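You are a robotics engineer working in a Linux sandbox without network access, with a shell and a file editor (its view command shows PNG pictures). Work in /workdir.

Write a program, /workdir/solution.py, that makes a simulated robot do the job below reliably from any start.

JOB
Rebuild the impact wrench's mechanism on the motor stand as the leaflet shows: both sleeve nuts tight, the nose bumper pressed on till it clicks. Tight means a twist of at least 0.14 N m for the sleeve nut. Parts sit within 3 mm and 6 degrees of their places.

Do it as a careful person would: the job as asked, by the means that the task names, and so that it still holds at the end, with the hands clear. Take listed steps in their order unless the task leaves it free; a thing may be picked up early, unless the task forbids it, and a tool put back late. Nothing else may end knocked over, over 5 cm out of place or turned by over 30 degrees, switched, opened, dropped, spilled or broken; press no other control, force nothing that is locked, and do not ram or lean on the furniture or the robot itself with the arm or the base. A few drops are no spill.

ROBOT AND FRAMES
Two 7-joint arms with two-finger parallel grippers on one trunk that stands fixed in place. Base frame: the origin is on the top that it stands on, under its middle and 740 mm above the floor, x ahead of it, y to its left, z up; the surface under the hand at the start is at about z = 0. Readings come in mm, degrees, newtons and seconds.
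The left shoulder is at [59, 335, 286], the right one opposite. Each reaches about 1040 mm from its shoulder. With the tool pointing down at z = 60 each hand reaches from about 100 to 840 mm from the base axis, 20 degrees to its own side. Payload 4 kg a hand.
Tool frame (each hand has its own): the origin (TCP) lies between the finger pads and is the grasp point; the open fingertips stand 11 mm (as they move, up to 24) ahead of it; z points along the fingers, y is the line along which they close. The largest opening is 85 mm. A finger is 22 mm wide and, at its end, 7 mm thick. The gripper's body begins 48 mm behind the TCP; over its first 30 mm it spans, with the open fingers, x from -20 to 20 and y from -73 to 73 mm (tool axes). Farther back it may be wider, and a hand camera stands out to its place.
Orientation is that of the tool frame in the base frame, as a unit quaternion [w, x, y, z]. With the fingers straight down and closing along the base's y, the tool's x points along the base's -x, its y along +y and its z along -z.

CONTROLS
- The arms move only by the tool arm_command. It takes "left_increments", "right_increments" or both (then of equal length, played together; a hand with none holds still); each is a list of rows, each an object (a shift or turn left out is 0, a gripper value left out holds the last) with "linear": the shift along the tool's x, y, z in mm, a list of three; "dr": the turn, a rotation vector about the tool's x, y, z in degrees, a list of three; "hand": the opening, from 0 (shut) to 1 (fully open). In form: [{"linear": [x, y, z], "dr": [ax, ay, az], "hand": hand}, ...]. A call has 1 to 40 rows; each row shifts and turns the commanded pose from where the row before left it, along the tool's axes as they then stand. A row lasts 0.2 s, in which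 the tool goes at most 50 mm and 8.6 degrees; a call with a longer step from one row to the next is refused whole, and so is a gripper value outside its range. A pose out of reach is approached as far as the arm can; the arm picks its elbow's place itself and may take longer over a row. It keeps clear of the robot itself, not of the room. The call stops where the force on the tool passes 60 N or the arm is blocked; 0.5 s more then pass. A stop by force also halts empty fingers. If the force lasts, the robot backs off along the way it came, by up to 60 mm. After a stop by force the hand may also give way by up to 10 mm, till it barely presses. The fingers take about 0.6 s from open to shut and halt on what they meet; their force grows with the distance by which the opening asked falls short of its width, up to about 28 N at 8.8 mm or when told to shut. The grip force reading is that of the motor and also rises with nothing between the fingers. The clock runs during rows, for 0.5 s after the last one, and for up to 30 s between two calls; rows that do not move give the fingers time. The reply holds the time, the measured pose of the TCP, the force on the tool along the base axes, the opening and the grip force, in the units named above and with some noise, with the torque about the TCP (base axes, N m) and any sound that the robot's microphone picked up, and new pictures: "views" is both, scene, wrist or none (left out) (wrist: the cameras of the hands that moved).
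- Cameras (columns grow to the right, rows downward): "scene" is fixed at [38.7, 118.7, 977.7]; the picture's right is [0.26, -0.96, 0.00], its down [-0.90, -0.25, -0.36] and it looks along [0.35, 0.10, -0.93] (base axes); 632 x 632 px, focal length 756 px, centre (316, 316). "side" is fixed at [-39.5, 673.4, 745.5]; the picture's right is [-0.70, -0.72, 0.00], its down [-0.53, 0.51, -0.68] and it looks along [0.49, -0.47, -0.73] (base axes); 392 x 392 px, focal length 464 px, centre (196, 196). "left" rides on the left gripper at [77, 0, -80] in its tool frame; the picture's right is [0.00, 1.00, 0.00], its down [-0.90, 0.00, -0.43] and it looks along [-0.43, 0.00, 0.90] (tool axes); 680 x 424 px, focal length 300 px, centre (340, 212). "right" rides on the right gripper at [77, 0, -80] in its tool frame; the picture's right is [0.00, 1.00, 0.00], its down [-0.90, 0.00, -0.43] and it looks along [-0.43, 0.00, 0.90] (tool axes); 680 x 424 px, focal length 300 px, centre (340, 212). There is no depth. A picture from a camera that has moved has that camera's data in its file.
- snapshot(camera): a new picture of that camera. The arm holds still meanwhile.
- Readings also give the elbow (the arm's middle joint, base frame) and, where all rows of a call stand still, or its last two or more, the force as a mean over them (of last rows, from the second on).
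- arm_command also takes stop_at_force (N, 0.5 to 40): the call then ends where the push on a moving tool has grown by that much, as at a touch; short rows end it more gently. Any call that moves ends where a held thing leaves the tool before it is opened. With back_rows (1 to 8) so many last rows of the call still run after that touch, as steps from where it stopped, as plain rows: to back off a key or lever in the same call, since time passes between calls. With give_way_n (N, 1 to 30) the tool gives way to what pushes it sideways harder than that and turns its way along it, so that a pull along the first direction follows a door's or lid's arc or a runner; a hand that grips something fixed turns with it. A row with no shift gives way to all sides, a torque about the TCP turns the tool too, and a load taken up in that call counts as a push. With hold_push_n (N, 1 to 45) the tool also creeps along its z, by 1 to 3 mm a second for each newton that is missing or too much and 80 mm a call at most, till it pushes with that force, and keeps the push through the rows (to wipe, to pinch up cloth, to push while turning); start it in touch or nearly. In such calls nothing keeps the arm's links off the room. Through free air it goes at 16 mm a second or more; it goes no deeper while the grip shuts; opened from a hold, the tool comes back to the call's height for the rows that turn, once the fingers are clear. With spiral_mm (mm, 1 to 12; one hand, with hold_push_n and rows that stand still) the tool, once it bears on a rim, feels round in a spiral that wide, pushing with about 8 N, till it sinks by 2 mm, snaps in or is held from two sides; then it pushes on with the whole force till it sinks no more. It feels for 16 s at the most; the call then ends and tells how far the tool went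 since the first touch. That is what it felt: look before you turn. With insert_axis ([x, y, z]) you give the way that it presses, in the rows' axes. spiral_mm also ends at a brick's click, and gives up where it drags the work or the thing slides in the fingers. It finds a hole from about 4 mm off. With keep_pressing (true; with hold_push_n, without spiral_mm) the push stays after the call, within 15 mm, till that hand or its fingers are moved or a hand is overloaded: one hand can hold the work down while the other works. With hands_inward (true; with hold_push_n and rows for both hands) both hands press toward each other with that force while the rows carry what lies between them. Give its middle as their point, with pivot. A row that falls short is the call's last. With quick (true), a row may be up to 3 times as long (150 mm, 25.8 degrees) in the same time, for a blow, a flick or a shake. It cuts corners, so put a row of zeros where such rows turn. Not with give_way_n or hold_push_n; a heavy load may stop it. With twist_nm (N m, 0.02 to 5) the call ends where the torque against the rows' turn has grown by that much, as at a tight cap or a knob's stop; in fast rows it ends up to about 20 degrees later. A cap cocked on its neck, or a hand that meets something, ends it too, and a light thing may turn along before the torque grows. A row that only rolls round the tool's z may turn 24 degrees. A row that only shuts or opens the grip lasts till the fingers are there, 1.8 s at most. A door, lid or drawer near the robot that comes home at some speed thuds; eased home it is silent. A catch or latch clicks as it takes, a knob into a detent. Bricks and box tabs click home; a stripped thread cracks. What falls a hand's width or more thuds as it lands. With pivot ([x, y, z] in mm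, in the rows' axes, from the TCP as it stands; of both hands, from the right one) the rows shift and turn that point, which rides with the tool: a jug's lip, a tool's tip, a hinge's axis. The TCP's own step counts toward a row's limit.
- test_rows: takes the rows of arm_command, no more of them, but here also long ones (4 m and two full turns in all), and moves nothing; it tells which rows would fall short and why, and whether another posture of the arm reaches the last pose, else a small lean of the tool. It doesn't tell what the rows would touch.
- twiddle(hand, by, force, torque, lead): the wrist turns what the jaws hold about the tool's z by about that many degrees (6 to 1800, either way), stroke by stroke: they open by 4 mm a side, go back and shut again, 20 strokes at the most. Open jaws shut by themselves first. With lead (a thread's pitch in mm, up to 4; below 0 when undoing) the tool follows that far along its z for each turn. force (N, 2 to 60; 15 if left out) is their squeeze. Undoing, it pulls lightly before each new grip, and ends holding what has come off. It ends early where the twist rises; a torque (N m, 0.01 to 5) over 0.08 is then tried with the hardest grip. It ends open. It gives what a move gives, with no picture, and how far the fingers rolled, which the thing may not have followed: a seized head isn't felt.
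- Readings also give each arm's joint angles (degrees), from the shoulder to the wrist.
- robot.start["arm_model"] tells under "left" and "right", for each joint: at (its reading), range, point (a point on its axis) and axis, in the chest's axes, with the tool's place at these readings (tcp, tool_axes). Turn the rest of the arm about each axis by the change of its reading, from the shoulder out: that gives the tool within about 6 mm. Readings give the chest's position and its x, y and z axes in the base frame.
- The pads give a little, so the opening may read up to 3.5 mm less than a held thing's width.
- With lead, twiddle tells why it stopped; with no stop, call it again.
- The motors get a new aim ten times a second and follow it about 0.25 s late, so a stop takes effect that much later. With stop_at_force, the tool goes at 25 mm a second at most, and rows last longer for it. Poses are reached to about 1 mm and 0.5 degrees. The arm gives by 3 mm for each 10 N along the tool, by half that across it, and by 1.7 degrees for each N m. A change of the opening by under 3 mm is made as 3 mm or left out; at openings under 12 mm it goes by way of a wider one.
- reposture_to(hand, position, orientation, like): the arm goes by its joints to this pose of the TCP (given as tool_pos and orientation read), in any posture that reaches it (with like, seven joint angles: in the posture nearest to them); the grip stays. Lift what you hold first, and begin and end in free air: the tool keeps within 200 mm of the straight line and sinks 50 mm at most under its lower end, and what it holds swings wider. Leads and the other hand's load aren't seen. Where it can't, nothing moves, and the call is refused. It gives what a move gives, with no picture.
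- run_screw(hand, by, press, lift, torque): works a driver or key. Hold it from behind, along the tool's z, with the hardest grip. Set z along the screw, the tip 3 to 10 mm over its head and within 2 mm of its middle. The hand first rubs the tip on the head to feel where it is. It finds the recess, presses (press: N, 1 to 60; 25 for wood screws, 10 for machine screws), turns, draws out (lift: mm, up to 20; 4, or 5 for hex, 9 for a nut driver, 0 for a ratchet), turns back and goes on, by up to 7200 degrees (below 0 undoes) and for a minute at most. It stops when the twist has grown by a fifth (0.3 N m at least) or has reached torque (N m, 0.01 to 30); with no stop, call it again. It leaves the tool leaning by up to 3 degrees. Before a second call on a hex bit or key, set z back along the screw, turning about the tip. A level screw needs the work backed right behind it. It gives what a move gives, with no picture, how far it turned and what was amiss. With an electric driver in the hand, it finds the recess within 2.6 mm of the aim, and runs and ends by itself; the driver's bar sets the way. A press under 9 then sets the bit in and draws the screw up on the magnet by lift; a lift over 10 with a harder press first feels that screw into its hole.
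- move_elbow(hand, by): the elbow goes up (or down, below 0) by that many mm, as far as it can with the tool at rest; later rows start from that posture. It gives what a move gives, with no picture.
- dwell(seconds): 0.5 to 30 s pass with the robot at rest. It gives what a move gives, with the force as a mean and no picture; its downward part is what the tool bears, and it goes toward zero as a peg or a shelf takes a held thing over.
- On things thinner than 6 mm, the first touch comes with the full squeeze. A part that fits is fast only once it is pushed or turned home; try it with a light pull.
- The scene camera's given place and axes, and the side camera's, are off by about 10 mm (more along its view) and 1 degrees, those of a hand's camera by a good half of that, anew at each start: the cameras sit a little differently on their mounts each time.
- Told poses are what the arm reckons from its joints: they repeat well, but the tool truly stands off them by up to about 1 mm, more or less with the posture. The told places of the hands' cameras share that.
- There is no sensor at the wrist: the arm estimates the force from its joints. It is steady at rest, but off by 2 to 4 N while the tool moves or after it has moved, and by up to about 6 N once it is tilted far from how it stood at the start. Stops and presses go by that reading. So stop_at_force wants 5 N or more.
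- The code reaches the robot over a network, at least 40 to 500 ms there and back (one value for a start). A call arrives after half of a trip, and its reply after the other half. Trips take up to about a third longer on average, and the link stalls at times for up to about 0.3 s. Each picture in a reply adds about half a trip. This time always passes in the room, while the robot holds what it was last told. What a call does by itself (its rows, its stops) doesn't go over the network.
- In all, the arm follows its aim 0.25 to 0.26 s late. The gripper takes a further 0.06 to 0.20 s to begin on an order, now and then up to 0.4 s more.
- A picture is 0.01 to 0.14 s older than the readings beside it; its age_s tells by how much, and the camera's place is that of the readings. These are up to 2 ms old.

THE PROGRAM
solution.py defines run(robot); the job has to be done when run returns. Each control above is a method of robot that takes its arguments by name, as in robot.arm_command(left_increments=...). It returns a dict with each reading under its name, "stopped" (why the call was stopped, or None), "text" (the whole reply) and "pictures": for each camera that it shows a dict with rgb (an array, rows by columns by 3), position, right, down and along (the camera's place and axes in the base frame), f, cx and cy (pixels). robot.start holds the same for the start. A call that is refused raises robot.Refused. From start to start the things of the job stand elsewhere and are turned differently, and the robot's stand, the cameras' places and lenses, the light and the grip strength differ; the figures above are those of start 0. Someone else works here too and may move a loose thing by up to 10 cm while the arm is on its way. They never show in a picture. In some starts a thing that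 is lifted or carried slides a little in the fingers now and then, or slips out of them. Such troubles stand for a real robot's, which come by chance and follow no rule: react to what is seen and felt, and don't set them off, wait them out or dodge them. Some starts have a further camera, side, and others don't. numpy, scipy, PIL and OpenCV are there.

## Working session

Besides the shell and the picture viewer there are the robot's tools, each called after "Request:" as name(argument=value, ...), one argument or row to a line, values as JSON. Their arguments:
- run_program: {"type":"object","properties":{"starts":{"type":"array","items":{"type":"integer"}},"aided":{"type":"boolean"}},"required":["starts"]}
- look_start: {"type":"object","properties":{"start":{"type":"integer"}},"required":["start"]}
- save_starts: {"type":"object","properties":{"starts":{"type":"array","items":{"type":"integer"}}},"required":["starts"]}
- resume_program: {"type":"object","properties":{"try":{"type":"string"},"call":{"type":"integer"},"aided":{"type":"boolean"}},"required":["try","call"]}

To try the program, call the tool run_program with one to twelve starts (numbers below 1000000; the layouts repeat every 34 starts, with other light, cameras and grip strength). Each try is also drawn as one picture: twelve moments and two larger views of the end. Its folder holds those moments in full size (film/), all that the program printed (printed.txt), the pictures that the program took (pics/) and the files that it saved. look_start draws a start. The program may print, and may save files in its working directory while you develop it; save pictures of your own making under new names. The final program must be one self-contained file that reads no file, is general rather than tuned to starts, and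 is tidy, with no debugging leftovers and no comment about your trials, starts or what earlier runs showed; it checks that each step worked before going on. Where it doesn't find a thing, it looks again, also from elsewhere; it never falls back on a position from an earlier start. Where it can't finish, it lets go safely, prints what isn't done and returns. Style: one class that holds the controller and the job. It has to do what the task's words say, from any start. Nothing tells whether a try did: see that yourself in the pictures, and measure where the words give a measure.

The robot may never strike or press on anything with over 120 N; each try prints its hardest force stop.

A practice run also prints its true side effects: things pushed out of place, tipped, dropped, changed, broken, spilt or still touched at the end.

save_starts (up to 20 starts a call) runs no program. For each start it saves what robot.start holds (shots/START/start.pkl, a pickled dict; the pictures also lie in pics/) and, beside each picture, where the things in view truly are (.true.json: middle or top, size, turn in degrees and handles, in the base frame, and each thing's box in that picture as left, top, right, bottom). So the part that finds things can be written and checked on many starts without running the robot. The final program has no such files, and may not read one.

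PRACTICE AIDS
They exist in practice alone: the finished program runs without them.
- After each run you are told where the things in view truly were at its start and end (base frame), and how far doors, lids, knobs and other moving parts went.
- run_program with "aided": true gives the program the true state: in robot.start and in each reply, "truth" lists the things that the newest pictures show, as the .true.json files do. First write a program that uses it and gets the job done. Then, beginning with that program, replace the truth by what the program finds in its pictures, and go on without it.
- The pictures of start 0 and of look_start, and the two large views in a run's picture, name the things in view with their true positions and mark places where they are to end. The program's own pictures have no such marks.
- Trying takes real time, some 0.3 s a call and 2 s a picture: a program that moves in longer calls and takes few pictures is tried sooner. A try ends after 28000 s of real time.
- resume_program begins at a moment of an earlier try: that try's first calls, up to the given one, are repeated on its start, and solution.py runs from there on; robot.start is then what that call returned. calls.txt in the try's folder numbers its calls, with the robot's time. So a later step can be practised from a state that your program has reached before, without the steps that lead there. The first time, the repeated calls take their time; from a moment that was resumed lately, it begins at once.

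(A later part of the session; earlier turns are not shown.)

```bash
cd /workdir && cat src/3_vision.py && cat src/dev_tail.py
```

```text
# ---------------------------------------------------------------- pictures

def lookup(image, pixels):
    """The image's values at these pixels; zero outside it."""
    flat = np.ascontiguousarray(pixels, np.float32).reshape(-1, 2)
    values = cv2.remap(image, np.resize(flat, (len(flat) // 1024 + 1, 1024, 2)), None, cv2.INTER_LINEAR)
    return values.reshape(-1, *image.shape[2:])[:len(flat)].reshape(pixels.shape[:-1] + image.shape[2:])


def project(view, points):
    local = (points - view.pose[:3, 3]) @ view.pose[:3, :3]
    return local[..., :2] / np.maximum(local[..., 2:], 1.0) * view.f + view.centre


def rays(view, pixels):
    return unit(np.c_[(pixels - view.centre) / view.f, np.ones(len(pixels))] @ view.pose[:3, :3].T)


def edge_field(image):
    """Each pixel's edge direction as a doubled-angle vector, of length near 1 where the contrast is good."""
    smooth = np.log(cv2.GaussianBlur(image, (0, 0), 0.7) + 0.25)
    u, v = cv2.Sobel(smooth, -1, 1, 0) / 8, cv2.Sobel(smooth, -1, 0, 1) / 8
    uu, vv, uv = (u * u).mean(2), (v * v).mean(2), (u * v).mean(2)
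    return cv2.GaussianBlur(np.dstack([vv - uu, -2 * uv]) / (uu + vv + 0.025 ** 2)[..., None], (0, 0), 1.0)


def make_view(image, pose, f, centre, hand, free):
    """A picture made ready for fitting; `free` marks the pixels that count."""
    field = np.dstack([edge_field(image), free]) * free[..., None]
    return SimpleNamespace(image=image, pose=pose, f=f, centre=centre, hand=hand, free=free, field=field,
                           rough=cv2.GaussianBlur(field, (0, 0), 2.5))


def views_of(point, views, count=6):
    """The nearest views that show this point."""
    showing = [view for view in views if lookup(view.free, project(view, point)) > 0]
    return sorted(showing, key=lambda view: norm(view.pose[:3, 3] - point))[:count]


def mosaic(views, places):
    """The colour that most views see at each of these points."""
    colours = np.array([np.where(lookup(view.free, project(view, places))[:, None] > 0.99,
                                 lookup(view.image, project(view, places)), 2) for view in views])
    return np.take_along_axis(np.sort(colours, 0), (colours < 2).sum(0)[None] // 2, 0)[0]


def yellowness(colours):
    return np.median(np.log((colours[:, 1] + 0.04) / (colours[:, 2] + 0.04)))


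# ---------------------------------------------------------------- camera calibration

def match_features(views):
    """Follows spots of texture through the views: the view, the spot and the pixel of each sighting."""
    sift = cv2.SIFT_create(1500, contrastThreshold=0.008, enable_precise_upscale=True)
    pixels, marks = [], []
    for view in views:
        keys, mark = sift.detectAndCompute(np.uint8(255 * view.image.mean(2)), np.uint8(view.free))
        pixels.append(np.array([key.pt for key in keys]).reshape(-1, 2))
        marks.append(np.sqrt(mark / mark.sum(1, keepdims=True)) if keys else None)
    first = np.cumsum([0] + [len(found) for found in pixels])
    links = [np.zeros((2, 0), int)]
    for i, j in itertools.combinations(np.flatnonzero(np.diff(first) > 10), 2):
        alike = marks[i] @ marks[j].T
        a, b = np.arange(len(alike)), alike.argmax(1)
        best = alike[a, b]
        mutual = best >= alike.max(0)[b]
        alike[a, b] = 0
        square = unit(np.cross(rays(views[i], pixels[i]), rays(views[j], pixels[j][b])))
        miss = abs(square @ (views[i].pose[:3, 3] - views[j].pose[:3, 3]))
        good = mutual & (1 - best < 0.55 * (1 - alike.max(1))) & (miss < 30)
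        if good.sum() >= 6:
            links.append(np.stack([first[i] + a[good], first[j] + b[good]]))
    links = np.hstack(links)
    spot = connected_components(coo_matrix((np.ones(links.shape[1]), tuple(links)), shape=(first[-1],) * 2))[1]
    which = np.repeat(np.arange(len(views)), np.diff(first))
    count, distinct = np.bincount(spot), np.bincount(np.unique(np.stack([spot, which]), axis=1)[0])
    keep = ((count >= 3) & (count == distinct))[spot]
    return which[keep], np.unique(spot[keep], return_inverse=True)[1], np.vstack(pixels)[keep]


def summed(index, values, count):
    total = np.zeros((count,) + values.shape[1:])
    np.add.at(total, index, values)
    return total


def small_move(step):
    return frame(step[..., :3], Rotation.from_rotvec(step[..., 3:]).as_matrix())


def adjust_views(views):
    """Bundle adjustment. Corrects the views' poses, and gives each hand's camera error and its arm's offset."""
    which, spot, pixels = match_features(views)
    if len(spot) < 200:
        raise RuntimeError('the pictures show too little to calibrate the cameras')
    n, m, f, centre = len(views), spot.max() + 1, views[0].f, views[0].centre
    told = np.array([view.pose for view in views])
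    ways = unit(np.einsum('kij,kj->ki', told[which, :3, :3], np.c_[(pixels - centre) / f, np.ones(len(pixels))]))
    across = np.eye(3) - ways[:, :, None] * ways[:, None]
    spots = np.linalg.solve(summed(spot, across, m) + 1e-4 * np.eye(3), summed(spot, across @ told[which, :3, 3:], m))[..., 0]
    shared = np.vstack([np.kron([view.hand == hand for hand in SIDE],
                                np.c_[np.eye(6), np.r_[view.pose[:3, :3].T, np.zeros((3, 3))]]) for view in views])
    shared_doubt = np.tile([10.0] * 3 + [0.012] * 3 + [1.0] * 3, 2) ** 2
    prior = inverse(shared * shared_doubt @ shared.T + np.diag(np.tile([0.4] * 3 + [0.001] * 3, n) ** 2))
    shifts = np.zeros((n, 6))
    for scale in np.maximum(12 * 0.7 ** np.arange(16), 0.8):
        poses = (told @ small_move(shifts))[which]
        local = np.einsum('kij,ki->kj', poses[:, :3, :3], spots[spot] - poses[:, :3, 3])
        depth = np.maximum(local[:, 2:], 50)
        error = pixels - centre - f * local[:, :2] / depth
        weight = 1 / (1 + (error ** 2).sum(1) / scale ** 2) ** 2
        slope = f / depth[:, None] * (np.eye(2, 3) - (local[:, :2] / depth)[:, :, None] * Z)
        by_spot = slope @ poses[:, :3, :3].transpose(0, 2, 1)
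        by_view = np.concatenate([-slope, np.cross(slope, local[:, None])], 2)
        spot_t, view_t = (by.transpose(0, 2, 1) * weight[:, None, None] for by in (by_spot, by_view))
        doubt = inverse(summed(spot, spot_t @ by_spot, m) + 1e-4 * np.eye(3))
        pull = summed(spot, spot_t @ error[..., None], m).ravel()
        mixed, eased = np.zeros((2, n, 6, m, 3))
        mixed[which, :, spot], eased[which, :, spot] = view_t @ by_spot, view_t @ by_spot @ doubt[spot]
        mixed, eased = mixed.reshape(6 * n, -1), eased.reshape(6 * n, -1)
        step = np.linalg.solve(block_diag(*summed(which, view_t @ by_view, n)) + prior - eased @ mixed.T,
                               summed(which, view_t @ error[..., None], n).ravel() - prior @ shifts.ravel() - eased @ pull)
        shifts += step.reshape(n, 6)
        spots += (doubt @ (pull - step @ mixed).reshape(m, 3, 1))[..., 0]
    sink = BOARD_TOP - np.median(spots[abs(spots[:, 2] - BOARD_TOP) < 4, 2])
    for view, shift in zip(views, shifts):
        view.pose = raised(view.pose @ small_move(shift), sink)
    errors = (shared_doubt * (shared.T @ prior @ shifts.ravel())).reshape(2, 9)
    log('calibration', len(spot), round(sink, 2), errors[0] * ([1] * 3 + [1e3] * 3 + [1] * 3), errors[1] * ([1] * 3 + [1e3] * 3 + [1] * 3))  #D
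    return {hand: (small_move(error[:6]), frame(error[6:] + Z * sink)) for hand, error in zip(SIDE, errors)}


# ---------------------------------------------------------------- laying shapes on pictures

def edge_points(shape, eye):
    """The shape's edge samples; those of round walls lie on the outline as seen from the eye, or from each eye."""
    way = eye[..., None, :2] - shape.points[:, :2]
    span = np.maximum(norm(way, axis=-1), 1e-3)
    share = np.minimum(abs(shape.radii) / span, 1)
    towards, aside = abs(shape.radii) * share / span, shape.radii * np.sqrt(1 - share ** 2) / span
    x = shape.points[:, 0] + towards * way[..., 0] - aside * way[..., 1]
    y = shape.points[:, 1] + towards * way[..., 1] + aside * way[..., 0]
    return np.stack([x, y, np.broadcast_to(shape.points[:, 2], x.shape)], -1)


def hidden(shape, points, eye):
    """Whether the shape stands between each point and the eye."""
    way, points = np.float32(unit(eye - points)), np.float32(points)
    along = np.float32(np.maximum(((shape.middle - points) * way).sum(-1) - shape.reach, 0) + 0.5)
    blocked = np.zeros(points.shape[:-1], bool)
    for step in range(40):
        gap = distance(shape.blocks, points + way * along[..., None])
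        blocked |= gap < -0.25
        along += np.maximum(gap, 0.5 + 0.1 * step)
    return blocked | (distance(shape.blocks, points) < -0.1)


def visible_edges(shape, pose, view, others):
    """The edge samples that this view shows past the other bodies: their points and their directions."""
    eye = view.pose[:3, 3]
    own_eye = apply(inverse(pose), eye)
    local = edge_points(shape, own_eye)
    points = apply(pose, local)
    seen = (lookup(view.free, project(view, points)) > 0.99) & ~hidden(shape, local, own_eye)
    for other, place in others:
        back = inverse(place)
        seen[seen] = ~hidden(other, apply(back, points[seen]), apply(back, eye))
    return local[seen], shape.tangents[seen]


def find_edges(view, pixels, normals, reach):
    """The offset to the likeliest edge of the picture along each normal, and that edge's contrast."""
    steps = np.arange(-np.ceil(2 * reach) - 1.5, np.ceil(2 * reach) + 1.6, 0.5)
    line = pixels[:, None] + normals[:, None] * steps[:, None]
    aside = normals[:, None, ::-1] * [1, -1]
    profile = sum(lookup(view.image, line + k * aside) for k in (-1, 0, 1)) / 3
    slope = np.sqrt(((profile[:, 2:] - profile[:, :-2]) ** 2).mean(-1))
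    before, peak, after, steps = slope[:, :-2], slope[:, 1:-1], slope[:, 2:], steps[2:-2]
    merit = np.where((peak > before) & (peak >= after), peak / (peak + 0.06) * np.exp(-0.5 * (steps / reach) ** 2), 0)
    pick = np.arange(len(pixels)), merit.argmax(1)
    shift = 0.25 * (after - before)[pick] / np.maximum((2 * peak - before - after)[pick], 1e-6)
    return steps[pick[1]] + np.clip(shift, -0.25, 0.25), np.where(merit[pick] > 0, peak[pick], 0)


def fit(shape, pose, views, doubt, reaches=(3, 2, 1.5, 1, 1), others=()):
    """Moves the pose, within its doubt (3 shifts, 3 turns), till the shape's edges lie on those of the pictures.

    Gives the pose and the share of the edges that were met."""
    prior = np.diag(1 / np.square(np.array(doubt, float)))
    total = np.zeros(6)
    for count, reach in enumerate(reaches):
        if count % 3 == 0:
            edges = [(view, *visible_edges(shape, pose, view, others)) for view in views]
            edges = [entry for entry in edges if len(entry[1]) >= 5]
            if not edges:
                return pose, 0.0
        centre = apply(pose, shape.middle)
        found = []
        for view, local, tangents in edges:
            points = apply(pose, local)
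            pixels = project(view, points)
            normals = unit(project(view, apply(pose, local + 0.1 * tangents)) - pixels)[:, ::-1] * [1, -1]
            slope = np.stack([((project(view, points + 0.1 * axis) - pixels) * normals).sum(1) * 10 for axis in (X, Y, Z)], 1)
            found.append(np.c_[slope, np.radians(np.cross(points - centre, slope)), *find_edges(view, pixels, normals, reach)])
        found = np.vstack(found)
        slope, offset, contrast = found[:, :6], found[:, 6], found[:, 7]
        step = np.zeros(6)
        for _ in range(4):
            weight = contrast ** 2 / (contrast ** 2 + 0.04 ** 2) / (1 + ((offset - slope @ step) / (0.6 * reach)) ** 2) ** 2
            weighed = slope.T * weight * min(1, 50 * len(edges) / len(weight))
            step = np.linalg.solve(weighed @ slope + prior, weighed @ offset - prior @ total)
        pose, total = nudged(pose, step, centre), total + step
    return pose, float(weight.mean())


def aspects(shape):
    """For each direction of view, 64 edge samples that show, in an order that spreads any first few well."""
    if shape.aspects is None:
        rise, about = np.radians(combinations(range(6, 180, 12), range(-174, 180, 12))).T
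        ways = np.c_[np.sin(rise) * np.cos(about), np.sin(rise) * np.sin(about), np.cos(rise)]
        eyes = shape.middle + max(300, 3 * shape.reach) * ways
        points = edge_points(shape, eyes)
        share = np.arange(64) * 0.618034 % 1
        picks = np.array([np.flatnonzero(seen)[(share * seen.sum()).astype(int)]
                          for seen in ~hidden(shape, points, eyes[:, None])])
        shape.aspects = np.float32(np.dstack([np.take_along_axis(points, picks[..., None], 1), shape.tangents[picks]]))
    return shape.aspects


def likeness(shape, poses, views, samples=64, nearest=6, rough=False):
    """How well the edges in the nearest views bear out each of many poses, from about 0 to 1."""
    middles = apply(poses, shape.middle)
    spans = np.array([norm(middles - view.pose[:3, 3], axis=1) for view in views])
    if shape.reach < 200:
        spans += 1e4 * np.array([lookup(view.free, project(view, middles)) < 1 for view in views])
    limit = np.minimum(np.sort(spans, 0)[min(nearest, len(views)) - 1], 650)
    total, count = np.zeros((2, len(poses)))
    for view, span in zip(views, spans):
        use = np.flatnonzero(span <= limit)
        local = np.float32(inverse(view.pose) @ poses[use])
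        spin = local[:, :3, :3].transpose(0, 2, 1)
        eye = unit(-(spin @ local[:, :3, 3:])[..., 0] - shape.middle)
        rise = np.degrees(np.arccos(eye[:, 2] * 0.9999)) // 12
        about = (np.degrees(np.arctan2(eye[:, 1], eye[:, 0])) + 180) // 12 % 30
        edges = aspects(shape)[(rise * 30 + about).astype(int), :samples]
        points, tangents = edges[..., :3] @ spin + local[:, None, :3, 3], edges[..., 3:] @ spin
        slant = points[..., :2] / np.maximum(points[..., 2:], 1)
        u, v = np.moveaxis(tangents[..., :2] - slant * tangents[..., 2:], -1, 0)
        field = lookup(view.rough if rough else view.field, slant * view.f + np.float32(view.centre))
        total[use] += ((field[..., 0] * (u * u - v * v) + field[..., 1] * 2 * u * v) / (u * u + v * v + 1e-3)).sum(1)
        count[use] += field[..., 2].sum(1)
    return total / (count + 0.25 * samples)


def likeliest(shape, poses, views, rough=False):
    """The poses that the views bear out best, the best first."""
    for samples, nearest, keep in ((12, 2, 20000), (24, 4, 2000), (64, 6, 2000)):
        if len(poses) > keep or samples == 64:
            scores = [likeness(shape, poses[k:k + 50000], views, samples, nearest, rough) for k in range(0, len(poses), 50000)]
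            poses = poses[np.argsort(-np.concatenate(scores))[:keep]]
    return poses


def resting(shape, axes, places, floor):
    """Poses with these axes, the shape's middle over each place and its lowest point on the floor."""
    heights = np.broadcast_to(floor - (shape.rims @ axes[2]).min(), len(places))
    return frame(np.c_[places - (axes @ shape.middle)[:2], heights], axes)


def beyond_board(board, places):
    """The places in the board's frame, and how far each lies beyond its edges along x and y."""
    local = (places - board[:2, 3]) @ board[:2, :2]
    return local, abs(local) - np.divide(BOARD_SIZE, 2)


def rest_poses(kind, places, board):
    """The ways that a thing can rest at these places: upright, on its side, or leaning on an edge of the board."""
    shape = kind.shape
    local, beyond = beyond_board(board, places)
    floor = BOARD_TOP * (beyond.max(1) < 0)
    yaws = np.arange(0, kind.period or 1, 5 if shape.reach > 50 else 12)
    poses = [resting(shape, turn(Z, yaw), places, floor) for yaw in yaws]
    if kind in (SUN, PLANET, BUSHING, SPRING, ANVIL):
        span, tilt = (360, 94) if kind is ANVIL else (180, 90)
        poses += [resting(shape, turn(Z, yaw) @ turn(Y, tilt), places, floor) for yaw in range(0, span, 12)]
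    if kind not in (STAND, CASE, NUT):
        for axis, sign in itertools.product((0, 1), (-1, 1)):
            out = beyond[:, axis]
            near = (sign * local[:, axis] > 0) & (out > -3) & (out < shape.reach) & (beyond[:, 1 - axis] < 5)
            hinge = np.cross(Z, board[:3, axis] * sign)
            poses += [resting(shape, turn(hinge, tilt) @ turn(Z, yaw), places[near], 0) for tilt in (16, 27, 38) for yaw in yaws]
    return np.vstack(poses)


def busy_places(views, low, high, reach, pitch=2.5):
    """Places on a grid; where the grid is large, only those with many edges within this reach."""
    xs, ys = (np.arange(a, b, pitch) for a, b in zip(low, high))
    places = combinations(xs, ys)
    points = np.c_[places, np.full(len(places), 10)]
    total = 0
    for view in views:
        field = lookup(view.field, project(view, points))
        total += np.c_[np.hypot(field[:, 0], field[:, 1]), field[:, 2]] * (norm(points - view.pose[:3, 3], axis=1) < 520)[:, None]
    size = 2 * int(reach / pitch) + 1
    density = cv2.blur((total[:, 0] / (total[:, 1] + 0.5)).reshape(len(xs), -1), (size, size)).ravel()
    return places[np.argsort(-density)[:max(5000, len(places) // 5)]]


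def overlapping(one, other):
    """Whether two things would take up the same room; narrow bores count as filled."""
    for a, b in ((one, other), (other, one)):
        blocks = [block for block in a.kind.shape.blocks if block.solid or block.length > 30]
        points = np.r_[b.kind.shape.rims, b.kind.shape.core]
        if (distance(blocks, apply(inverse(a.pose) @ b.pose, points)) < -1).mean() > 0.04:
            return True
    return False


def fixtures(board, views):
    """The shapes and poses of the robot's trunk and of what stands round the board: wall, leaflet and cloth."""
    poses = frame(board[:3, 3] + combinations(np.arange(150, 180, 2), np.arange(-130, 130, 2), [0]), turn(Y, -60))
    found = [(TRUNK, np.eye(4)), (WALL, board), (LEAFLET, poses[likeness(LEAFLET, poses, views, 64, 12).argmax()])]
    places = board[:3, 3] + combinations(range(-300, 300, 10), range(-700, 700, 10), [80])
    colours = mosaic(views, places)
    teal = places[colours[:, 1] > colours[:, 0]]
    if len(teal) > 100:
        found.append((CLOTH, frame(np.median(teal, 0) * [1, 1, 0])))
    log('leaflet, cloth', [pose[:3, 3] - board[:3, 3] for _, pose in found[2:]])  #D
    return found
import pickle, time, traceback
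np.set_printoptions(suppress=True, linewidth=200, precision=2)
LOG = open('log.txt', 'w')
COUNT = [0]


def log(*a):
    print(*a, file=LOG, flush=True)


def trace(job, control, a, aim):
    r, h = job.reading, job.hand
    rows = a.get(h + '_increments', [])
    opts = {k: v for k, v in a.items() if k not in (h + '_increments', 'hand', 'position', 'orientation', 'like')}
    log('   >', r['clock'], h[0], control[:7], len(rows), opts or '', job.tool()[:3, 3].round(1), '' if aim is None else difference(job.tool(), aim).round(1), 'F', r[h + '_ft_force'], 'Tz', r[h + '_wrist_torque'][2], 'w', r[h + '_width'], r[h + '_gripper_force'],
        'j', [round(v) for v in r[h + '_joint angles']], r['stopped'] or '', {k: v for k, v in r.items() if 'sound' in k} or '')


def slim(view):
    return dict(rgb=np.uint8(view.image * 255 + .5), pose=view.pose, f=view.f, centre=view.centre, hand=view.hand, free=view.free.astype(bool))


def keep_views(name, views):
    COUNT[0] += 1
    pickle.dump([slim(v) for v in views], open(f'{COUNT[0]:03d}_{name}.pk', 'wb'))


def show(name, view, bodies, others=()):
    COUNT[0] += 1
    name = f'{COUNT[0]:03d}_{name}'
    log('  pic', name)
    edges = [project(view, apply(pose, visible_edges(shape, pose, view, others)[0])) for shape, pose in bodies]
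    pickle.dump(dict(view=slim(view), edges=edges, poses=[p for _, p in bodies], others=[(s.blocks and [tuple(b) for b in s.blocks], p) for s, p in others]), open(name + '.pk', 'wb'))


_run = run


def run(robot):
    try:
        _run(robot)
    except Exception:
        log(traceback.format_exc())
        print(traceback.format_exc()[-600:])
```

```bash
cd /workdir && sed -n 1,420p src/4_job.py
```

```text
# ---------------------------------------------------------------- the job

class Mechanic:
    """Works both arms, one at a time, keeps track of the bench and carries out the leaflet's steps."""

    def __init__(self, robot):
        self.robot, self.reading = robot, robot.start
        chest = np.array(robot.start['chest position'])
        self.arms = {hand: read_arm(robot.start['arm_model'][hand], chest) for hand in SIDE}
        self.errors = {hand: (np.eye(4), np.eye(4)) for hand in SIDE}
        self.hand, self.board, self.stand = 'left', None, None
        self.held, self.hold = None, None
        self.fixtures, self.loose, self.built = [], [], []
        self.aim = self.tool()

    # ---- readings and pictures

    def call(self, control, aim=None, **arguments):
        """Gives an order, keeps track of the pose that the arm aims at, and tells why it was stopped, if it was."""
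        self.reading = getattr(self.robot, control)(**arguments)
        stopped, tool = self.reading['stopped'], self.tool()
        trace(self, control, arguments, aim)  #D
        if stopped or aim is None or norm(tool[:3, 3] - aim[:3, 3]) > 3:
            self.aim = tool
        else:
            self.aim = nudged(aim, 0.1 * difference(tool, aim), aim[:3, 3])
        return stopped

    def sensed(self, name):
        return np.array(self.reading[f'{self.hand}_{name}'])

    def width(self):
        return float(self.sensed('width'))

    def tool(self):
        axes = Rotation.from_quat(np.roll(self.sensed('orientation'), -1)).as_matrix()
        return self.errors[self.hand][1] @ frame(self.sensed('tool_pos'), axes)

    def camera(self):
        """The hand camera's pose in the tool frame."""
        return CAMERA @ self.errors[self.hand][0]

    def look(self):
        """A view from the hand's camera, with the fingers masked."""
        picture = self.robot.snapshot(camera=self.hand)['pictures'][self.hand]
        mount, offset = self.errors[self.hand]
        axes = Rotation.from_matrix(np.c_[picture['right'], picture['down'], picture['along']]).as_matrix()
        lens = SimpleNamespace(pose=self.camera(), f=picture['f'], centre=np.array([picture['cx'], picture['cy']]) - 0.5)
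        free = np.zeros(picture['rgb'].shape[:2], np.float32)
        free[3:-3, 3:-3] = 1
        for block in gripper(round(self.width()))[0].blocks:
            grown = corners(block, 8 if self.board is None else 0.6)
            cv2.fillConvexPoly(free, cv2.convexHull(np.int32(project(lens, grown))), 0)
        pose = offset @ frame(picture['position'], axes) @ mount
        log('  look', (inverse(self.tool()) @ pose @ inverse(self.camera()))[:3, 3])  #D
        return make_view(np.float32(picture['rgb']) / 255, pose, lens.f, lens.centre, self.hand, free)

    # ---- room to move

    def things(self):
        return [thing for thing in [self.stand, *self.built, *self.loose] if thing is not None]

    def forget(self, thing):
        self.loose = [other for other in self.loose if other is not thing]

    def bodies(self, skip=None):
        return [(thing.kind.shape, thing.pose) for thing in self.things() if thing is not skip]

    def gaps(self, points, skip=None, most=30.0):
        """How far each point is from everything but the bench."""
        gaps = np.full(points.shape[:-1], most)
        for shape, pose in self.fixtures + self.bodies(skip):
            near = norm(points - apply(pose, shape.middle), axis=-1) < shape.reach + most
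            gaps[near] = np.minimum(gaps[near], distance(shape.blocks, apply(inverse(pose), points[near])))
        return gaps

    def clearance(self, points, skip=None):
        """How far each point is from everything. The bench, which is known best, counts as twice as far."""
        bench = np.minimum(points[..., 2], distance(BOARD.blocks, apply(inverse(self.board), points)))
        return np.minimum(2 * bench, self.gaps(points, skip, 45.0))

    def room(self, poses, width, skip=None):
        """The hand's clearance at each tool pose; the farther back from the fingertips, the more is kept in reserve."""
        points = gripper(round(width))[1]
        reserve = np.clip(0.08 * (10 - points[:, 2]), 0, 12)
        return (self.clearance(apply(poses, points), skip) - reserve).min(-1)

    def slack(self, poses):
        return posture(self.arms[self.hand], poses)[1]

    def route(self, goal):
        """The corners of the lowest clear way to the goal (up, across, down), and which way round the wrist rolls."""
        start = self.aim
        load = apply(self.hold, self.held.kind.shape.rims[::3]) if self.held else np.zeros((1, 3))
        for height, long_way in itertools.product(np.arange(max(start[2, 3], goal[2, 3]), 430, 20), (False, True)):
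            top = [raised(pose, height - pose[2, 3]) for pose in (start, goal)]
            across = sweep(*top, 12, long_way)
            joints, slack = posture(self.arms[self.hand], np.r_[sweep(start, top[0], 20), across, sweep(top[1], goal, 20)])
            if slack.min() > 0 and abs(np.diff(joints, axis=0)).max() < 60:
                near = norm(goal[:3, 3] - start[:3, 3]) < 15
                if near or min(self.room(across, self.width()).min(), self.clearance(apply(across, load)).min()) > 12:
                    return top, long_way
        return None, False

    # ---- moves

    def command(self, rows, aim=None, **options):
        return self.call('arm_command', aim, **{f'{self.hand}_increments': rows}, **options)

    def follow(self, poses, **options):
        """Takes the tool through these poses, a row for each; tells why it stopped short, if it did."""
        for first in range(0, len(poses), 40):
            some = poses[first:first + 40]
            rows = [{'linear': row[:3, 3].tolist(), 'dr': Rotation.from_matrix(row[:3, :3]).as_rotvec(degrees=True).tolist()}
                    for row in inverse(np.r_[[self.aim], some[:-1]]) @ some]
            stopped = self.command(rows, some[-1], **options)
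            if stopped:
                return stopped
        return None

    def glide(self, goal, step=30, long_way=False):
        """A straight move through free air, which nothing should stop."""
        stopped = self.follow(sweep(self.aim, goal, step, long_way))
        if stopped:
            raise RuntimeError(stopped)

    def feel(self, goal, step):
        """A slow, straight move that ends at a touch; tells whether it did."""
        return bool(self.follow(sweep(self.aim, goal, step), stop_at_force=7))

    def swing(self, goal):
        """Goes by the joints to a pose high over the bench, ending with the elbow up."""
        told = inverse(self.errors[self.hand][1]) @ goal
        stopped = self.call('reposture_to', goal, hand=self.hand, position=told[:3, 3].tolist(),
                            orientation=np.roll(Rotation.from_matrix(told[:3, :3]).as_quat(), 1).tolist(),
                            like=posture(self.arms[self.hand], goal[None])[0][0].tolist())
        if stopped:
            raise RuntimeError(stopped)

    def travel(self, goal):
        """Takes the tool over whatever is in the way to the goal."""
        top, long_way = self.route(goal)
        log('travel', goal[:3, 3], None if top is None else round(top[0][2, 3]), long_way)  #D
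        if top is None:
            self.rise(330)
            self.swing(raised(goal, max(0, 330 - goal[2, 3])))
        else:
            self.rise(top[0][2, 3])
            self.glide(top[1], 35, long_way)
            if abs(self.sensed('joint angles')[2]) > 30:
                self.call('move_elbow', self.aim, hand=self.hand, by=100)
        if norm(self.aim[:3, 3] - goal[:3, 3]) > 1:
            self.glide(goal, 20)

    def rise(self, height):
        if height > self.aim[2, 3] + 1:
            self.glide(raised(self.aim, height - self.aim[2, 3]))

    def set_fingers(self, width):
        self.command([{'hand': float(np.clip(width / OPEN, 0, 1))}], self.aim)

    def park(self):
        """Takes the hand up and to its own side, clear of the bench and of the other hand's work."""
        sign = SIDE[self.hand]
        aside = 410 + 90 * sign if self.stand is None else np.clip(420 + sign * self.stand.pose[1, 3], 330, 520)
        goal = frame([280, sign * aside, 380], pointing_down(90 * sign))
        if norm(self.tool()[:3, 3] - goal[:3, 3]) > 10:
            self.rise(300)
            self.swing(goal)

    def use(self, hand):
        if hand != self.hand:
            self.park()
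            self.hand = hand
            self.aim = self.tool()

    # ---- finding things

    def survey(self, shift=(0, 0, 0)):
        """Views of the whole bench by both hands."""
        views = []
        for hand in ('right', 'left'):
            self.use(hand)
            self.rise(240)
            for x, y, z, yaw, pitch in SURVEY:
                self.swing(frame((np.array([x, y, z]) + shift) * [1, SIDE[hand], 1], pointing_down(SIDE[hand] * yaw, pitch)))
                views.append(self.look())
        return views

    def map_bench(self):
        """Calibrates the cameras, and finds the board, what stands round it, the stand and the parts."""
        views = self.survey()
        self.errors = adjust_views(views)
        self.aim = self.errors[self.hand][1] @ self.aim
        places = combinations(np.arange(250, 450, 2.5), np.arange(-280, 280, 2.5))
        poses = resting(BOARD, np.eye(3), places, 0)
        self.board, share = fit(BOARD, poses[likeness(BOARD, poses, views[::2], 32, 12).argmax()], views, [3, 3, 0.01, 0.01, 0.01, 1])
        log('board', self.board[:3, 3], round(share, 2))  #D
        self.fixtures = fixtures(self.board, views)
        self.locate(views, self.board[:2, 3], 480)
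        keep_views('survey', views)  #D
        if self.missing():
            self.search_bench()

    def missing(self):
        """The kinds of the things whose places aren't known, once for each thing."""
        wanted = [STAND] + [step.kind for step in STEPS]
        for thing in self.things() + [self.held] * bool(self.held):
            del wanted[[kind is thing.kind for kind in wanted].index(True)]
        return wanted

    def weigh(self, kind, pose, views, reaches=(2, 1.5, 1)):
        """A thing fitted to the views near this pose, with the merit of the fit."""
        shape = kind.shape
        near = views_of(apply(pose, shape.middle), views)
        if not near:
            return SimpleNamespace(kind=kind, pose=pose, views=[], merit=0)
        doubt = [3, 3, 0.2, 0.05, 0.05, 8] if tilt_of(pose) < 2 else [3, 3, 1.5, 6, 6, 8]
        pose, share = fit(shape, pose, near, doubt, reaches)
        hue = np.median([yellowness(lookup(view.image, project(view, apply(pose, shape.core)))) - self.hues[view.hand] for view in near])
        merit = likeness(shape, pose[None], near)[0] + share - min(max(kind.hue[0] - hue, hue - kind.hue[1], 0), 0.25)
        return SimpleNamespace(kind=kind, pose=pose, views=near, merit=merit)

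    def candidates(self, kind, views, centre, radius, count=12):
        """The likeliest things of this kind round a place."""
        shape, large = kind.shape, kind.shape.reach > 50
        low, high = np.maximum(centre - radius, [60, -700]), np.minimum(centre + radius, [590, 700])
        if kind is STAND or kind is CASE or kind is NUT:
            places = combinations(*(np.arange(a, b, 5 if large else 2.5) for a, b in zip(low, high)))
            places = places[beyond_board(self.board, places)[1].max(1) < (30 if radius > 300 else 200)]
        else:
            places = busy_places(views, low, high, min(shape.reach, 40))
        poses = likeliest(shape, rest_poses(kind, places, self.board), views, large)
        found = []
        while len(poses) and len(found) < count:
            found.append(self.weigh(kind, poses[0], views, (4, 3, 2, 1.5, 1) if large else (2, 1.5, 1)))
            middles = apply(poses, shape.middle)
            poses = poses[(norm(middles - middles[0], axis=1) > max(5, 0.3 * shape.reach)) | (abs(poses[:, :3, 2] @ poses[0, :3, 2]) < 0.9)]
        return found

    def locate(self, views, centre, radius):
        """Looks for the missing things in these views, round a place."""
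        if not hasattr(self, 'hues'):
            places = apply(self.board, combinations(range(-130, 131, 10), range(-350, 351, 10), [BOARD_TOP]))
            self.hues = {hand: yellowness(mosaic([view for view in views if view.hand == hand], places)) for hand in SIDE}
        kinds = {kind.name: kind for kind in self.missing()}.values()
        found = [thing for kind in kinds for thing in self.candidates(kind, views, centre, radius)]
        for thing in sorted(found, key=lambda thing: -thing.merit):
            wanted = any(kind is thing.kind for kind in self.missing())
            if wanted and thing.merit > 0.45 and not any(overlapping(thing, other) for other in self.things()):
                if thing.kind is STAND:
                    turned = self.weigh(STAND, thing.pose @ frame(axes=turn(Z, 180)), views)
                    pins = [fit(PIN_HEADS, stand.pose, views_of(stand.pose[:3, 3], views, 10), [0.3] * 6, (1.5, 1))[1] for stand in (thing, turned)]
                    log('pins', np.array(pins))  #D
                    self.stand = (thing, turned)[np.argmax(pins)]
                else:
                    self.loose.append(thing)
                log('found', thing.kind.name, apply(thing.pose, thing.kind.shape.middle).round(1), round(tilt_of(thing.pose)), round(thing.merit, 2))  #D

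    def search_round(self, place):
        """Looks for the missing things from several sides of a place."""
        views = []
        for yaw in SIDE[self.hand] * np.array([0, 90, 180, 270]):
            poses = np.array([frame([*place, 0], pointing_down(yaw + more, pitch)) @ frame(-CAMERA[:3, 3] - CAMERA[:3, 2] * span)
                              for span, pitch, more in itertools.product((260, 320), (0, 20, -15, 35), (0, -30, 30))])
            poses = poses[(self.slack(poses) > 5) & (self.room(poses, self.width()) > 30)]
            if len(poses):
                self.travel(poses[0])
                views.append(self.look())
        keep_views('round', views)  #D
        if views:
            self.locate(views, place, 150)

    def search_bench(self):
        """Surveys the bench anew, from other places than before, and finds every loose thing again."""
        for shift in ((25, 30, -15), (-10, -25, 10)):
            self.loose = []
            views = self.survey(shift)
            keep_views('again', views)  #D
            self.locate(views, self.board[:2, 3], 620)
            if not self.missing():
                return
        raise RuntimeError('not found: ' + ', '.join(kind.name for kind in self.missing()))

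    # ---- picking up

    def grips(self, thing, square):
        """Ways to hold the thing, as tool poses in its frame; square ones come straight down along its axis."""
        grip = thing.kind.grip
        if square:
            rows = combinations(range(0, 360, 10), [0], [8 * (thing.kind is SUN)], [grip.tip], [0])
        else:
            middle = (grip.low + grip.high) / 2
            rows = combinations(range(0, 360, 15), [0, -12, 12, -24, 24, -34, 34, -44, 44, -54, 54, 64], [0, -6, 6],
                                [middle, (middle + grip.high) / 2 - 1], [3, 6])
        yaw, pitch, aside, height, inset = rows.T
        reach = np.c_[aside, 0 * aside, fingertip(grip.width) - inset]
        return frame(height[:, None] * Z, pointing_down(yaw, pitch)) @ frame(-reach), rows

    def placings(self, step, grip):
        """Poses of the part on the stand, turned in each way that fits, and how good each is with this grip."""
        yaws = np.arange(0, 360, step.kind.period or 5)
        poses = frame(step.place, turn(Z, yaws))
        tools = self.stand.pose @ poses @ grip
        width = step.kind.grip.width
        room = np.minimum(self.room(tools, width), self.room(tools, width + 7))
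        slack = np.minimum(self.slack(tools), self.slack(raised(tools, step.gates[0] + 40 - step.place[2])))
        return poses, np.where(slack > 3, np.minimum(room, 12) + 0.01 * np.minimum(slack, 40), -99)

    def free_spots(self, thing):
        """Roomy places on the board or table, in easy reach, where the thing could stand; the best first."""
        spread = norm(thing.kind.shape.rims[:, :2], axis=1).max()
        places = combinations(range(200, 520, 20), range(-600, 600, 20))
        beyond = beyond_board(self.board, places)[1].max(1)
        spots = np.c_[places, BOARD_TOP * (beyond < 0)]
        free = np.minimum(self.gaps(spots + 5 * Z, thing, 90.0) - spread, 55)
        reach = self.slack(frame(spots + 20 * Z, pointing_down(0)))
        keep = ((beyond < -spread - 12) | (beyond > spread + 35)) & (free > 20) & (reach > 8)
        return spots[keep][np.argsort((0.08 * norm(places - thing.pose[:2, 3], axis=1) - free)[keep])[:8]]

    def staging(self, thing, grip):
        """A tool pose that stands the thing, held like this, on a free spot; None if there is none.

        The thing may be let go leaning a little, to spare the hand some of its tilt."""
        shape, width = thing.kind.shape, thing.kind.grip.width
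        hinge = unit(np.cross(grip[:3, 2], -Z))
        for lean, spot in itertools.product((0, 8, 15), self.free_spots(thing)):
            tools = np.array([resting(shape, turn(Z, yaw) @ turn(hinge, lean), spot[None, :2], spot[2])[0] for yaw in range(0, 360, 20)]) @ grip
            slack = np.minimum(self.slack(tools), self.slack(raised(tools, 80)))
            if slack.max() > 10:
                tools, slack = tools[slack > 10], slack[slack > 10]
                room = np.minimum.reduce([self.room(backed(tools, way), width + 8, thing) for way in (0, 30)])
                if room.max() > 3:
                    return tools[np.argmax(np.minimum(room, 10) + 0.02 * slack)]
        return None

    def plan_pick(self, thing, step):
        """The best way to take the thing: the tool pose in its frame, the opening, and whether the grip is square."""
        width = thing.kind.grip.width
        for square in (True, False)[int(tilt_of(thing.pose) > 2):]:
            grips, rows = self.grips(thing, square)
            tools = thing.pose @ grips
            slack = np.minimum.reduce([self.slack(backed(tools, way)) for way in (0, STANDOFF)] + [self.slack(raised(tools, 50))])
            keep = (slack > 3) & (tools[:, 2, 2] < -0.5)
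            keep[keep] = distance(thing.kind.shape.blocks, apply(grips[keep], gripper(round(width + 4))[1])).min(1, initial=9) > 0.7
            grips, rows, tools, slack = grips[keep], rows[keep], tools[keep], slack[keep]
            for opening in (width + 12, width + 7) * bool(len(grips)):
                room = np.minimum.reduce([self.room(tools, width, thing)] + [self.room(backed(tools, way), opening, thing) for way in (0, 15, STANDOFF)])
                merit = np.minimum(room, 8) + 0.05 * np.minimum(slack, 40) - 0.03 * abs(rows[:, 1]) - 0.15 * abs(rows[:, 2]) * (not square)
                if square and thing.kind.period:
                    merit += [self.placings(step, grip)[1].max() for grip in grips]
                for k in np.argsort(-np.where(room > 2.5, merit, -99))[:30]:
                    if room[k] > 2.5 and merit[k] > 0 and (square or self.staging(thing, grips[k]) is not None):
                        log('plan', thing.kind.name, self.hand, rows[k], round(room[k], 1), round(slack[k]), round(merit[k], 1))  #D
                        return grips[k], opening, square
        return None

    def set_down(self):
        """Stands the held thing on a free spot, and lets go."""
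        thing, shape = self.held, self.held.kind.shape
        goal = self.staging(thing, inverse(self.hold))
        if goal is None:
            raise RuntimeError('there is no free spot to put it down')
        self.travel(raised(goal, 12))
        self.feel(raised(goal, -6), 1.5)
        pose = goal @ self.hold
        self.set_fingers(thing.kind.grip.width + 8)
        place = apply(pose, shape.middle)[None, :2]
        upright = Rotation.align_vectors([Z], [pose[:3, 2]])[0].as_matrix() @ pose[:3, :3]
        thing.pose = resting(shape, upright, place, BOARD_TOP * (beyond_board(self.board, place)[1].max() < 0))[0]
        self.held = None
        self.loose.append(thing)
        self.glide(backed(self.aim, 35), 8)

    def sight(self, thing):
        """Looks at a loose thing from close by, and corrects its pose; tells whether it is still there."""
        view = self.look()
        shape = thing.kind.shape
        shifts = combinations(np.arange(-4, 4.1, 1), np.arange(-4, 4.1, 1), [0])
        poses = frame(shifts) @ thing.pose
        pose = poses[likeness(shape, poses, [view]).argmax()]
        seen = self.weigh(thing.kind, pose, [view] + thing.views[:3] * bool(tilt_of(pose) > 2), (3, 2, 1.5, 1, 1))
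        log('sight', thing.kind.name, seen.pose[:3, 3] - thing.pose[:3, 3], round(seen.merit, 2))  #D
        show('sight', view, [(shape, seen.pose)])  #D
        if seen.merit > 0.45:
            thing.pose = seen.pose
        return seen.merit > 0.45

    def pick(self, thing, grip, opening):
        """Takes the thing up with this grip."""
        kind = thing.kind
        self.set_fingers(opening)
        self.travel(backed(thing.pose @ grip, STANDOFF))
        if not self.sight(thing):
            self.forget(thing)
            self.search_round(thing.pose[:2, 3])
            raise RuntimeError('it has been moved')
        goal = thing.pose @ grip
        self.glide(backed(goal, 22), 15)
        if self.feel(goal, 3):
            self.glide(backed(self.aim, 30))
            raise RuntimeError('the fingers met something on their way down')
        self.set_fingers(kind.grip.width - 3 if kind is BUMPER else 0)
        if abs(self.width() - kind.grip.width + 1) > 3.5:
            raise RuntimeError('the fingers closed on something else')
        self.hold = inverse(self.tool()) @ thing.pose
        self.hold[1, 3] -= apply(self.hold, Z * kind.grip.tip)[1]
        self.forget(thing)
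        self.held = thing
        self.inspect(self.look())
        self.glide(raised(self.aim, 45 if kind is NUT else 20), 8)

    def inspect(self, view):
        """Measures how the held thing sits between the fingers."""
        shape = self.held.kind.shape
        own = SimpleNamespace(**{**vars(view), 'pose': self.camera()})
        loose, share2 = fit(shape, self.hold, [own], [2, 0.5, 2, 1, 4, 4], (4, 3, 2, 1.5, 1, 1))  #D
        grip, share = fit(shape, self.hold, [own], [1.5, 0.5, 0.05, 0.1, 0.1, 3], (3, 2, 1.5, 1, 1))
```

```bash
cd /workdir && sed -n '421,$p' src/4_job.py
```

```text
        log('in hand', grip[:3, 3], grip[:3, 3] - self.hold[:3, 3], round(share, 2), 'loose', loose[:3, 3] - self.hold[:3, 3], Rotation.from_matrix(loose[:3, :3] @ self.hold[:3, :3].T).as_rotvec(degrees=True), round(share2, 2))  #D
        show('hand', own, [(shape, grip)])  #D
        self.hold = grip

    # ---- putting on

    def check_stand(self, view):
        """Corrects the stand's pose, and with it those of the parts on it, by a close view."""
        others = self.bodies(self.stand) + [(self.held.kind.shape, self.tool() @ self.hold) for _ in range(bool(self.held))]
        pose, share = fit(STAND.shape, self.stand.pose, [view], [2, 2, 0.05, 0.05, 0.05, 2], (4, 3, 2, 1.5, 1, 1), others)
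        log('stand', pose[:3, 3], pose[:3, 3] - self.stand.pose[:3, 3], round(np.degrees(np.arctan2(pose[1, 0], pose[0, 0])), 2), round(share, 2))  #D
        show('stand', view, [(STAND.shape, pose)], others)  #D
        for thing in self.built:
            thing.pose = pose @ inverse(self.stand.pose) @ thing.pose
        self.stand.pose = pose

    def insert(self, step):
        """Brings the held part over its place and lowers it till it sits."""
        poses, merits = self.placings(step, inverse(self.hold))
        place = poses[merits.argmax()]
        log('placing', round(np.degrees(np.arctan2(place[1, 0], place[0, 0]))), round(merits.max(), 1))  #D

        def goal(height):
            return raised(self.stand.pose @ place, height - step.place[2]) @ inverse(self.hold)

        self.travel(goal(step.gates[0] + 30))
        self.glide(goal(step.gates[0] + 8), 10)
        view = self.look()
        self.inspect(view)
        self.check_stand(view)
        heights = [step.gates[0] + 7]
        while heights[-1] > step.place[2] - 3:
            heights.append(heights[-1] - (1.5 if any(-3 < heights[-1] - gate < 7 for gate in (*step.gates, step.place[2])) else 4))
        self.follow(np.array([goal(height) for height in heights]), stop_at_force=7)
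        log('down at', round(self.height() - step.place[2], 1))  #D
        if self.height() > step.place[2] + 2.5 and step.kind is not NUT and step.kind is not BUMPER:
            show('stuck', self.look(), [])  #D
            self.command([{}] * 3, hold_push_n=8, spiral_mm=3)
            log('spiral', round(self.height() - step.place[2], 1), self.reading['stopped'])  #D
        return self.stand.pose @ place

    def height(self):
        """How high the held part's base is over the stand's."""
        return (inverse(self.stand.pose) @ self.tool() @ self.hold)[2, 3]

    def tighten(self):
        for _ in range(6):
            self.call('twiddle', hand=self.hand, by=1800, torque=0.2, lead=1.0)
            log('twiddle', round(self.height(), 1), [line for line in self.reading['text'].splitlines() if not line.startswith(('left_', 'right_', 'chest', 'clock'))])  #D
            if self.reading['stopped']:
                break

    def carry_out(self, step):
        thing = min((thing for thing in self.loose if thing.kind is step.kind), key=lambda thing: tilt_of(thing.pose))
        log('\n=====', step.kind.name)  #D
        self.use('left' if thing.pose[1, 3] > self.stand.pose[1, 3] else 'right')
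        grip, opening, square = self.plan_pick(thing, step)
        self.pick(thing, grip, opening)
        if not square:
            self.set_down()
            grip, opening, square = self.plan_pick(thing, step)
            self.pick(thing, grip, opening)
        thing.pose = self.insert(step)
        if step.kind is NUT:
            self.tighten()
        self.set_fingers(step.kind.grip.width + 7)
        self.held = None
        self.built.append(thing)
        self.glide(raised(self.aim, 45), 10)
        view = self.look()
        pose, share = fit(step.kind.shape, thing.pose, [view], [1, 1, 1, 1, 1, 3], others=self.bodies(thing))
        log('sits', pose[:3, 3] - thing.pose[:3, 3], round(share, 2))  #D
        show('sits', view, [(step.kind.shape, pose)], self.bodies(thing))  #D

    def run(self):
        self.map_bench()
        for step in STEPS:
            self.carry_out(step)
        self.park()


def run(robot):
    Mechanic(robot).run()
```

```bash
cd /workdir && ls . dev runs start0 start0/pics | head -150 && cat dev/x2.py dev/sh.py dev/lib.py
```

```text
.:
all.txt
build.py
dev
pics
runs
shots
solution.py
src
start0

dev:
ba.py
base.py
cal.py
cal2.py
cl.py
col.py
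core.py
cov.py
det.py
det.txt
dims.py
dv.py
e1.py
e2.py
e3.py
e4.py
e5.py
e6.py
f1.py
f2.py
fg.py
geo.py
kin.py
lf.py
lf2.py
lib.py
mont.py
ort.py
pm.py
sh.py
shapes0.py
shapes1.py
x1.py
x2.py

runs:
003_start7
004_start0
005_start9
006_start9
007_start9
008_start0
009_start0
009_start10
010_start1
010_start11
010_start13
010_start14
010_start17
010_start22
010_start29
010_start3
010_start32
010_start9
011_start9
012_start9
013_start9
014_start15
014_start2
014_start24
014_start27
014_start4
015_start4
016_start4

start0:
pics

start0/pics:
000_left.json
000_left.png
000_right.json
000_right.png
000_scene.json
000_scene.png
000_side.json
000_side.png

def run(robot):
    j=Mechanic(robot); j.hand='right'; j.board=np.eye(4)
    j.errors['right']=(np.eye(4),frame(np.array([166.5,51,26])-j.sensed('tool_pos'))); j.aim=j.tool()
    j.rise(255); j.set_fingers(30)
    def extra(): log('      ',{k:v for k,v in j.reading.items() if not k.startswith(('left_','right_','chest','clock','text','pictures','truth'))})
    for y in (210.1,117.9):
        j.glide(frame([381.2,y,255],pointing_down(30))); j.glide(frame([381.2,y,194],pointing_down(30)),10)
        r=robot.arm_command(right_increments=[{}],views='wrist'); log([t for t in r.get('truth',[]) if 'nut' in str(t)])
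        j.set_fingers(0)
        if y>200:
            for k in range(14):
                j.command([{'dr':[0,0,2]}]*3); log('    T',j.sensed('wrist_torque'),j.sensed('joint angles')[6],j.reading['text'].count('heard'))
            r=robot.arm_command(right_increments=[{}],views='wrist'); log([t for t in r.get('truth',[]) if 'nut' in str(t)])
        else:
            for t in (.2,.3,.4,.6,1.0):
                j.call('twiddle',hand='right',by=120,torque=t,lead=1.0); extra()
                r=robot.arm_command(right_increments=[{}],views='wrist'); log([(t.get('turn'),t.get('centre')) for t in r.get('truth',[]) if 'nut' in str(t)])
        j.set_fingers(30); j.rise(255)
import sys,pickle,glob,numpy as np,cv2,argparse
a=argparse.ArgumentParser();a.add_argument('run');a.add_argument('pats',nargs='+');a.add_argument('-c',type=int,default=4);a.add_argument('-s',type=int,default=340);a.add_argument('-f',action='store_true');a.add_argument('-n',action='store_true');a.add_argument('-p',type=float,default=1.3)
a=a.parse_args()
d=glob.glob(f'/workdir/runs/{a.run}*')[0]
ims=[]
for p in a.pats:
  for f in sorted(glob.glob(f'{d}/*{p}*.pk')):
    D=pickle.load(open(f,'rb'))
    for D in ([dict(view=v,edges=[]) for v in D] if isinstance(D,list) else [D]):
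        im=D['view']['rgb']; E=np.vstack(D['edges']) if D['edges'] else np.zeros((0,2))
        if a.f or len(E)<3: s=a.s/680; M=np.array([[s,0,0],[0,s,0.]]); size=(a.s,int(424*s))
        else:
            c=(E.min(0)+E.max(0))/2; h=max((E.max(0)-E.min(0)).max()/2*a.p,30); s=a.s/2/h; M=np.array([[s,0,a.s/2-s*c[0]],[0,s,a.s/2-s*c[1]]]); size=(a.s,a.s)
        im=(255*(cv2.warpAffine(im,M,size,flags=cv2.INTER_CUBIC)/255.)**.7).astype(np.uint8)
        if not a.n:
            for u in E@M[:,:2].T+M[:,2]: cv2.circle(im,(int(round(u[0])),int(round(u[1]))),1 if a.s>300 else 0,(0,255,0),-1)
        cv2.putText(im,f.split('/')[-1][:-3],(3,14),0,.45,(255,255,0),1); ims.append(im)
h=max(i.shape[0] for i in ims);w=max(i.shape[1] for i in ims); c=min(a.c,len(ims))
W=np.zeros((h*((len(ims)+c-1)//c),w*c,3),np.uint8)
for k,i in enumerate(ims): W[(k//c)*h:(k//c)*h+i.shape[0],(k%c)*w:(k%c)*w+i.shape[1]]=i
cv2.imwrite('/workdir/pics/m.png',W[:,:,::-1])
import sys,os,pickle,glob,json,time
def log(*a): pass
exec(''.join(open(f).read() for f in sorted(glob.glob('/workdir/src/[123]_*.py'))))
np.set_printoptions(suppress=True,linewidth=170,precision=2)
def save(ims,cols,out='/workdir/pics/m.png'):
    h=max(i.shape[0] for i in ims);w=max(i.shape[1] for i in ims)
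    W=np.zeros((h*((len(ims)+cols-1)//cols),w*cols,3),np.uint8)
    for k,i in enumerate(ims): W[(k//cols)*h:(k//cols)*h+i.shape[0],(k%cols)*w:(k%cols)*w+i.shape[1]]=i
    cv2.imwrite(out,W[:,:,::-1])
def truth(s): 
    out={}
    for f in sorted(glob.glob(f'/workdir/shots/{s}/pics/*.true.json')):
        for t in json.load(open(f))['things']: out[(t['name'],tuple(t['centre']))]=t
    return list(out.values())
def old_survey(d):
    V=[]
    P,mounts,spots=pickle.load(open(d+'/ba.pk','rb'))
    for h in('right','left'):
        for k in range(12):
            c=pickle.load(open(f'{d}/{h}{k}.pkl','rb'))['pic']
            free=np.zeros((424,680),np.float32); free[3:-3,3:-3]=1; free[262:,:250]=0; free[262:,430:]=0
            V.append(make_view(np.float32(c['rgb'])/255,P[len(V)],300.4,np.array([339.5,211.5]),h,free))
    return V,pickle.load(open(d+'/det.pk','rb'))[0]
DIRS=sorted(glob.glob('/workdir/runs/009_*')+glob.glob('/workdir/runs/010_*'),key=lambda d:int(d.split('start')[1]))
def unslim(D): return make_view(np.float32(D['rgb'])/255,D['pose'],D['f'],D['centre'],D['hand'],np.float32(D['free']))
```

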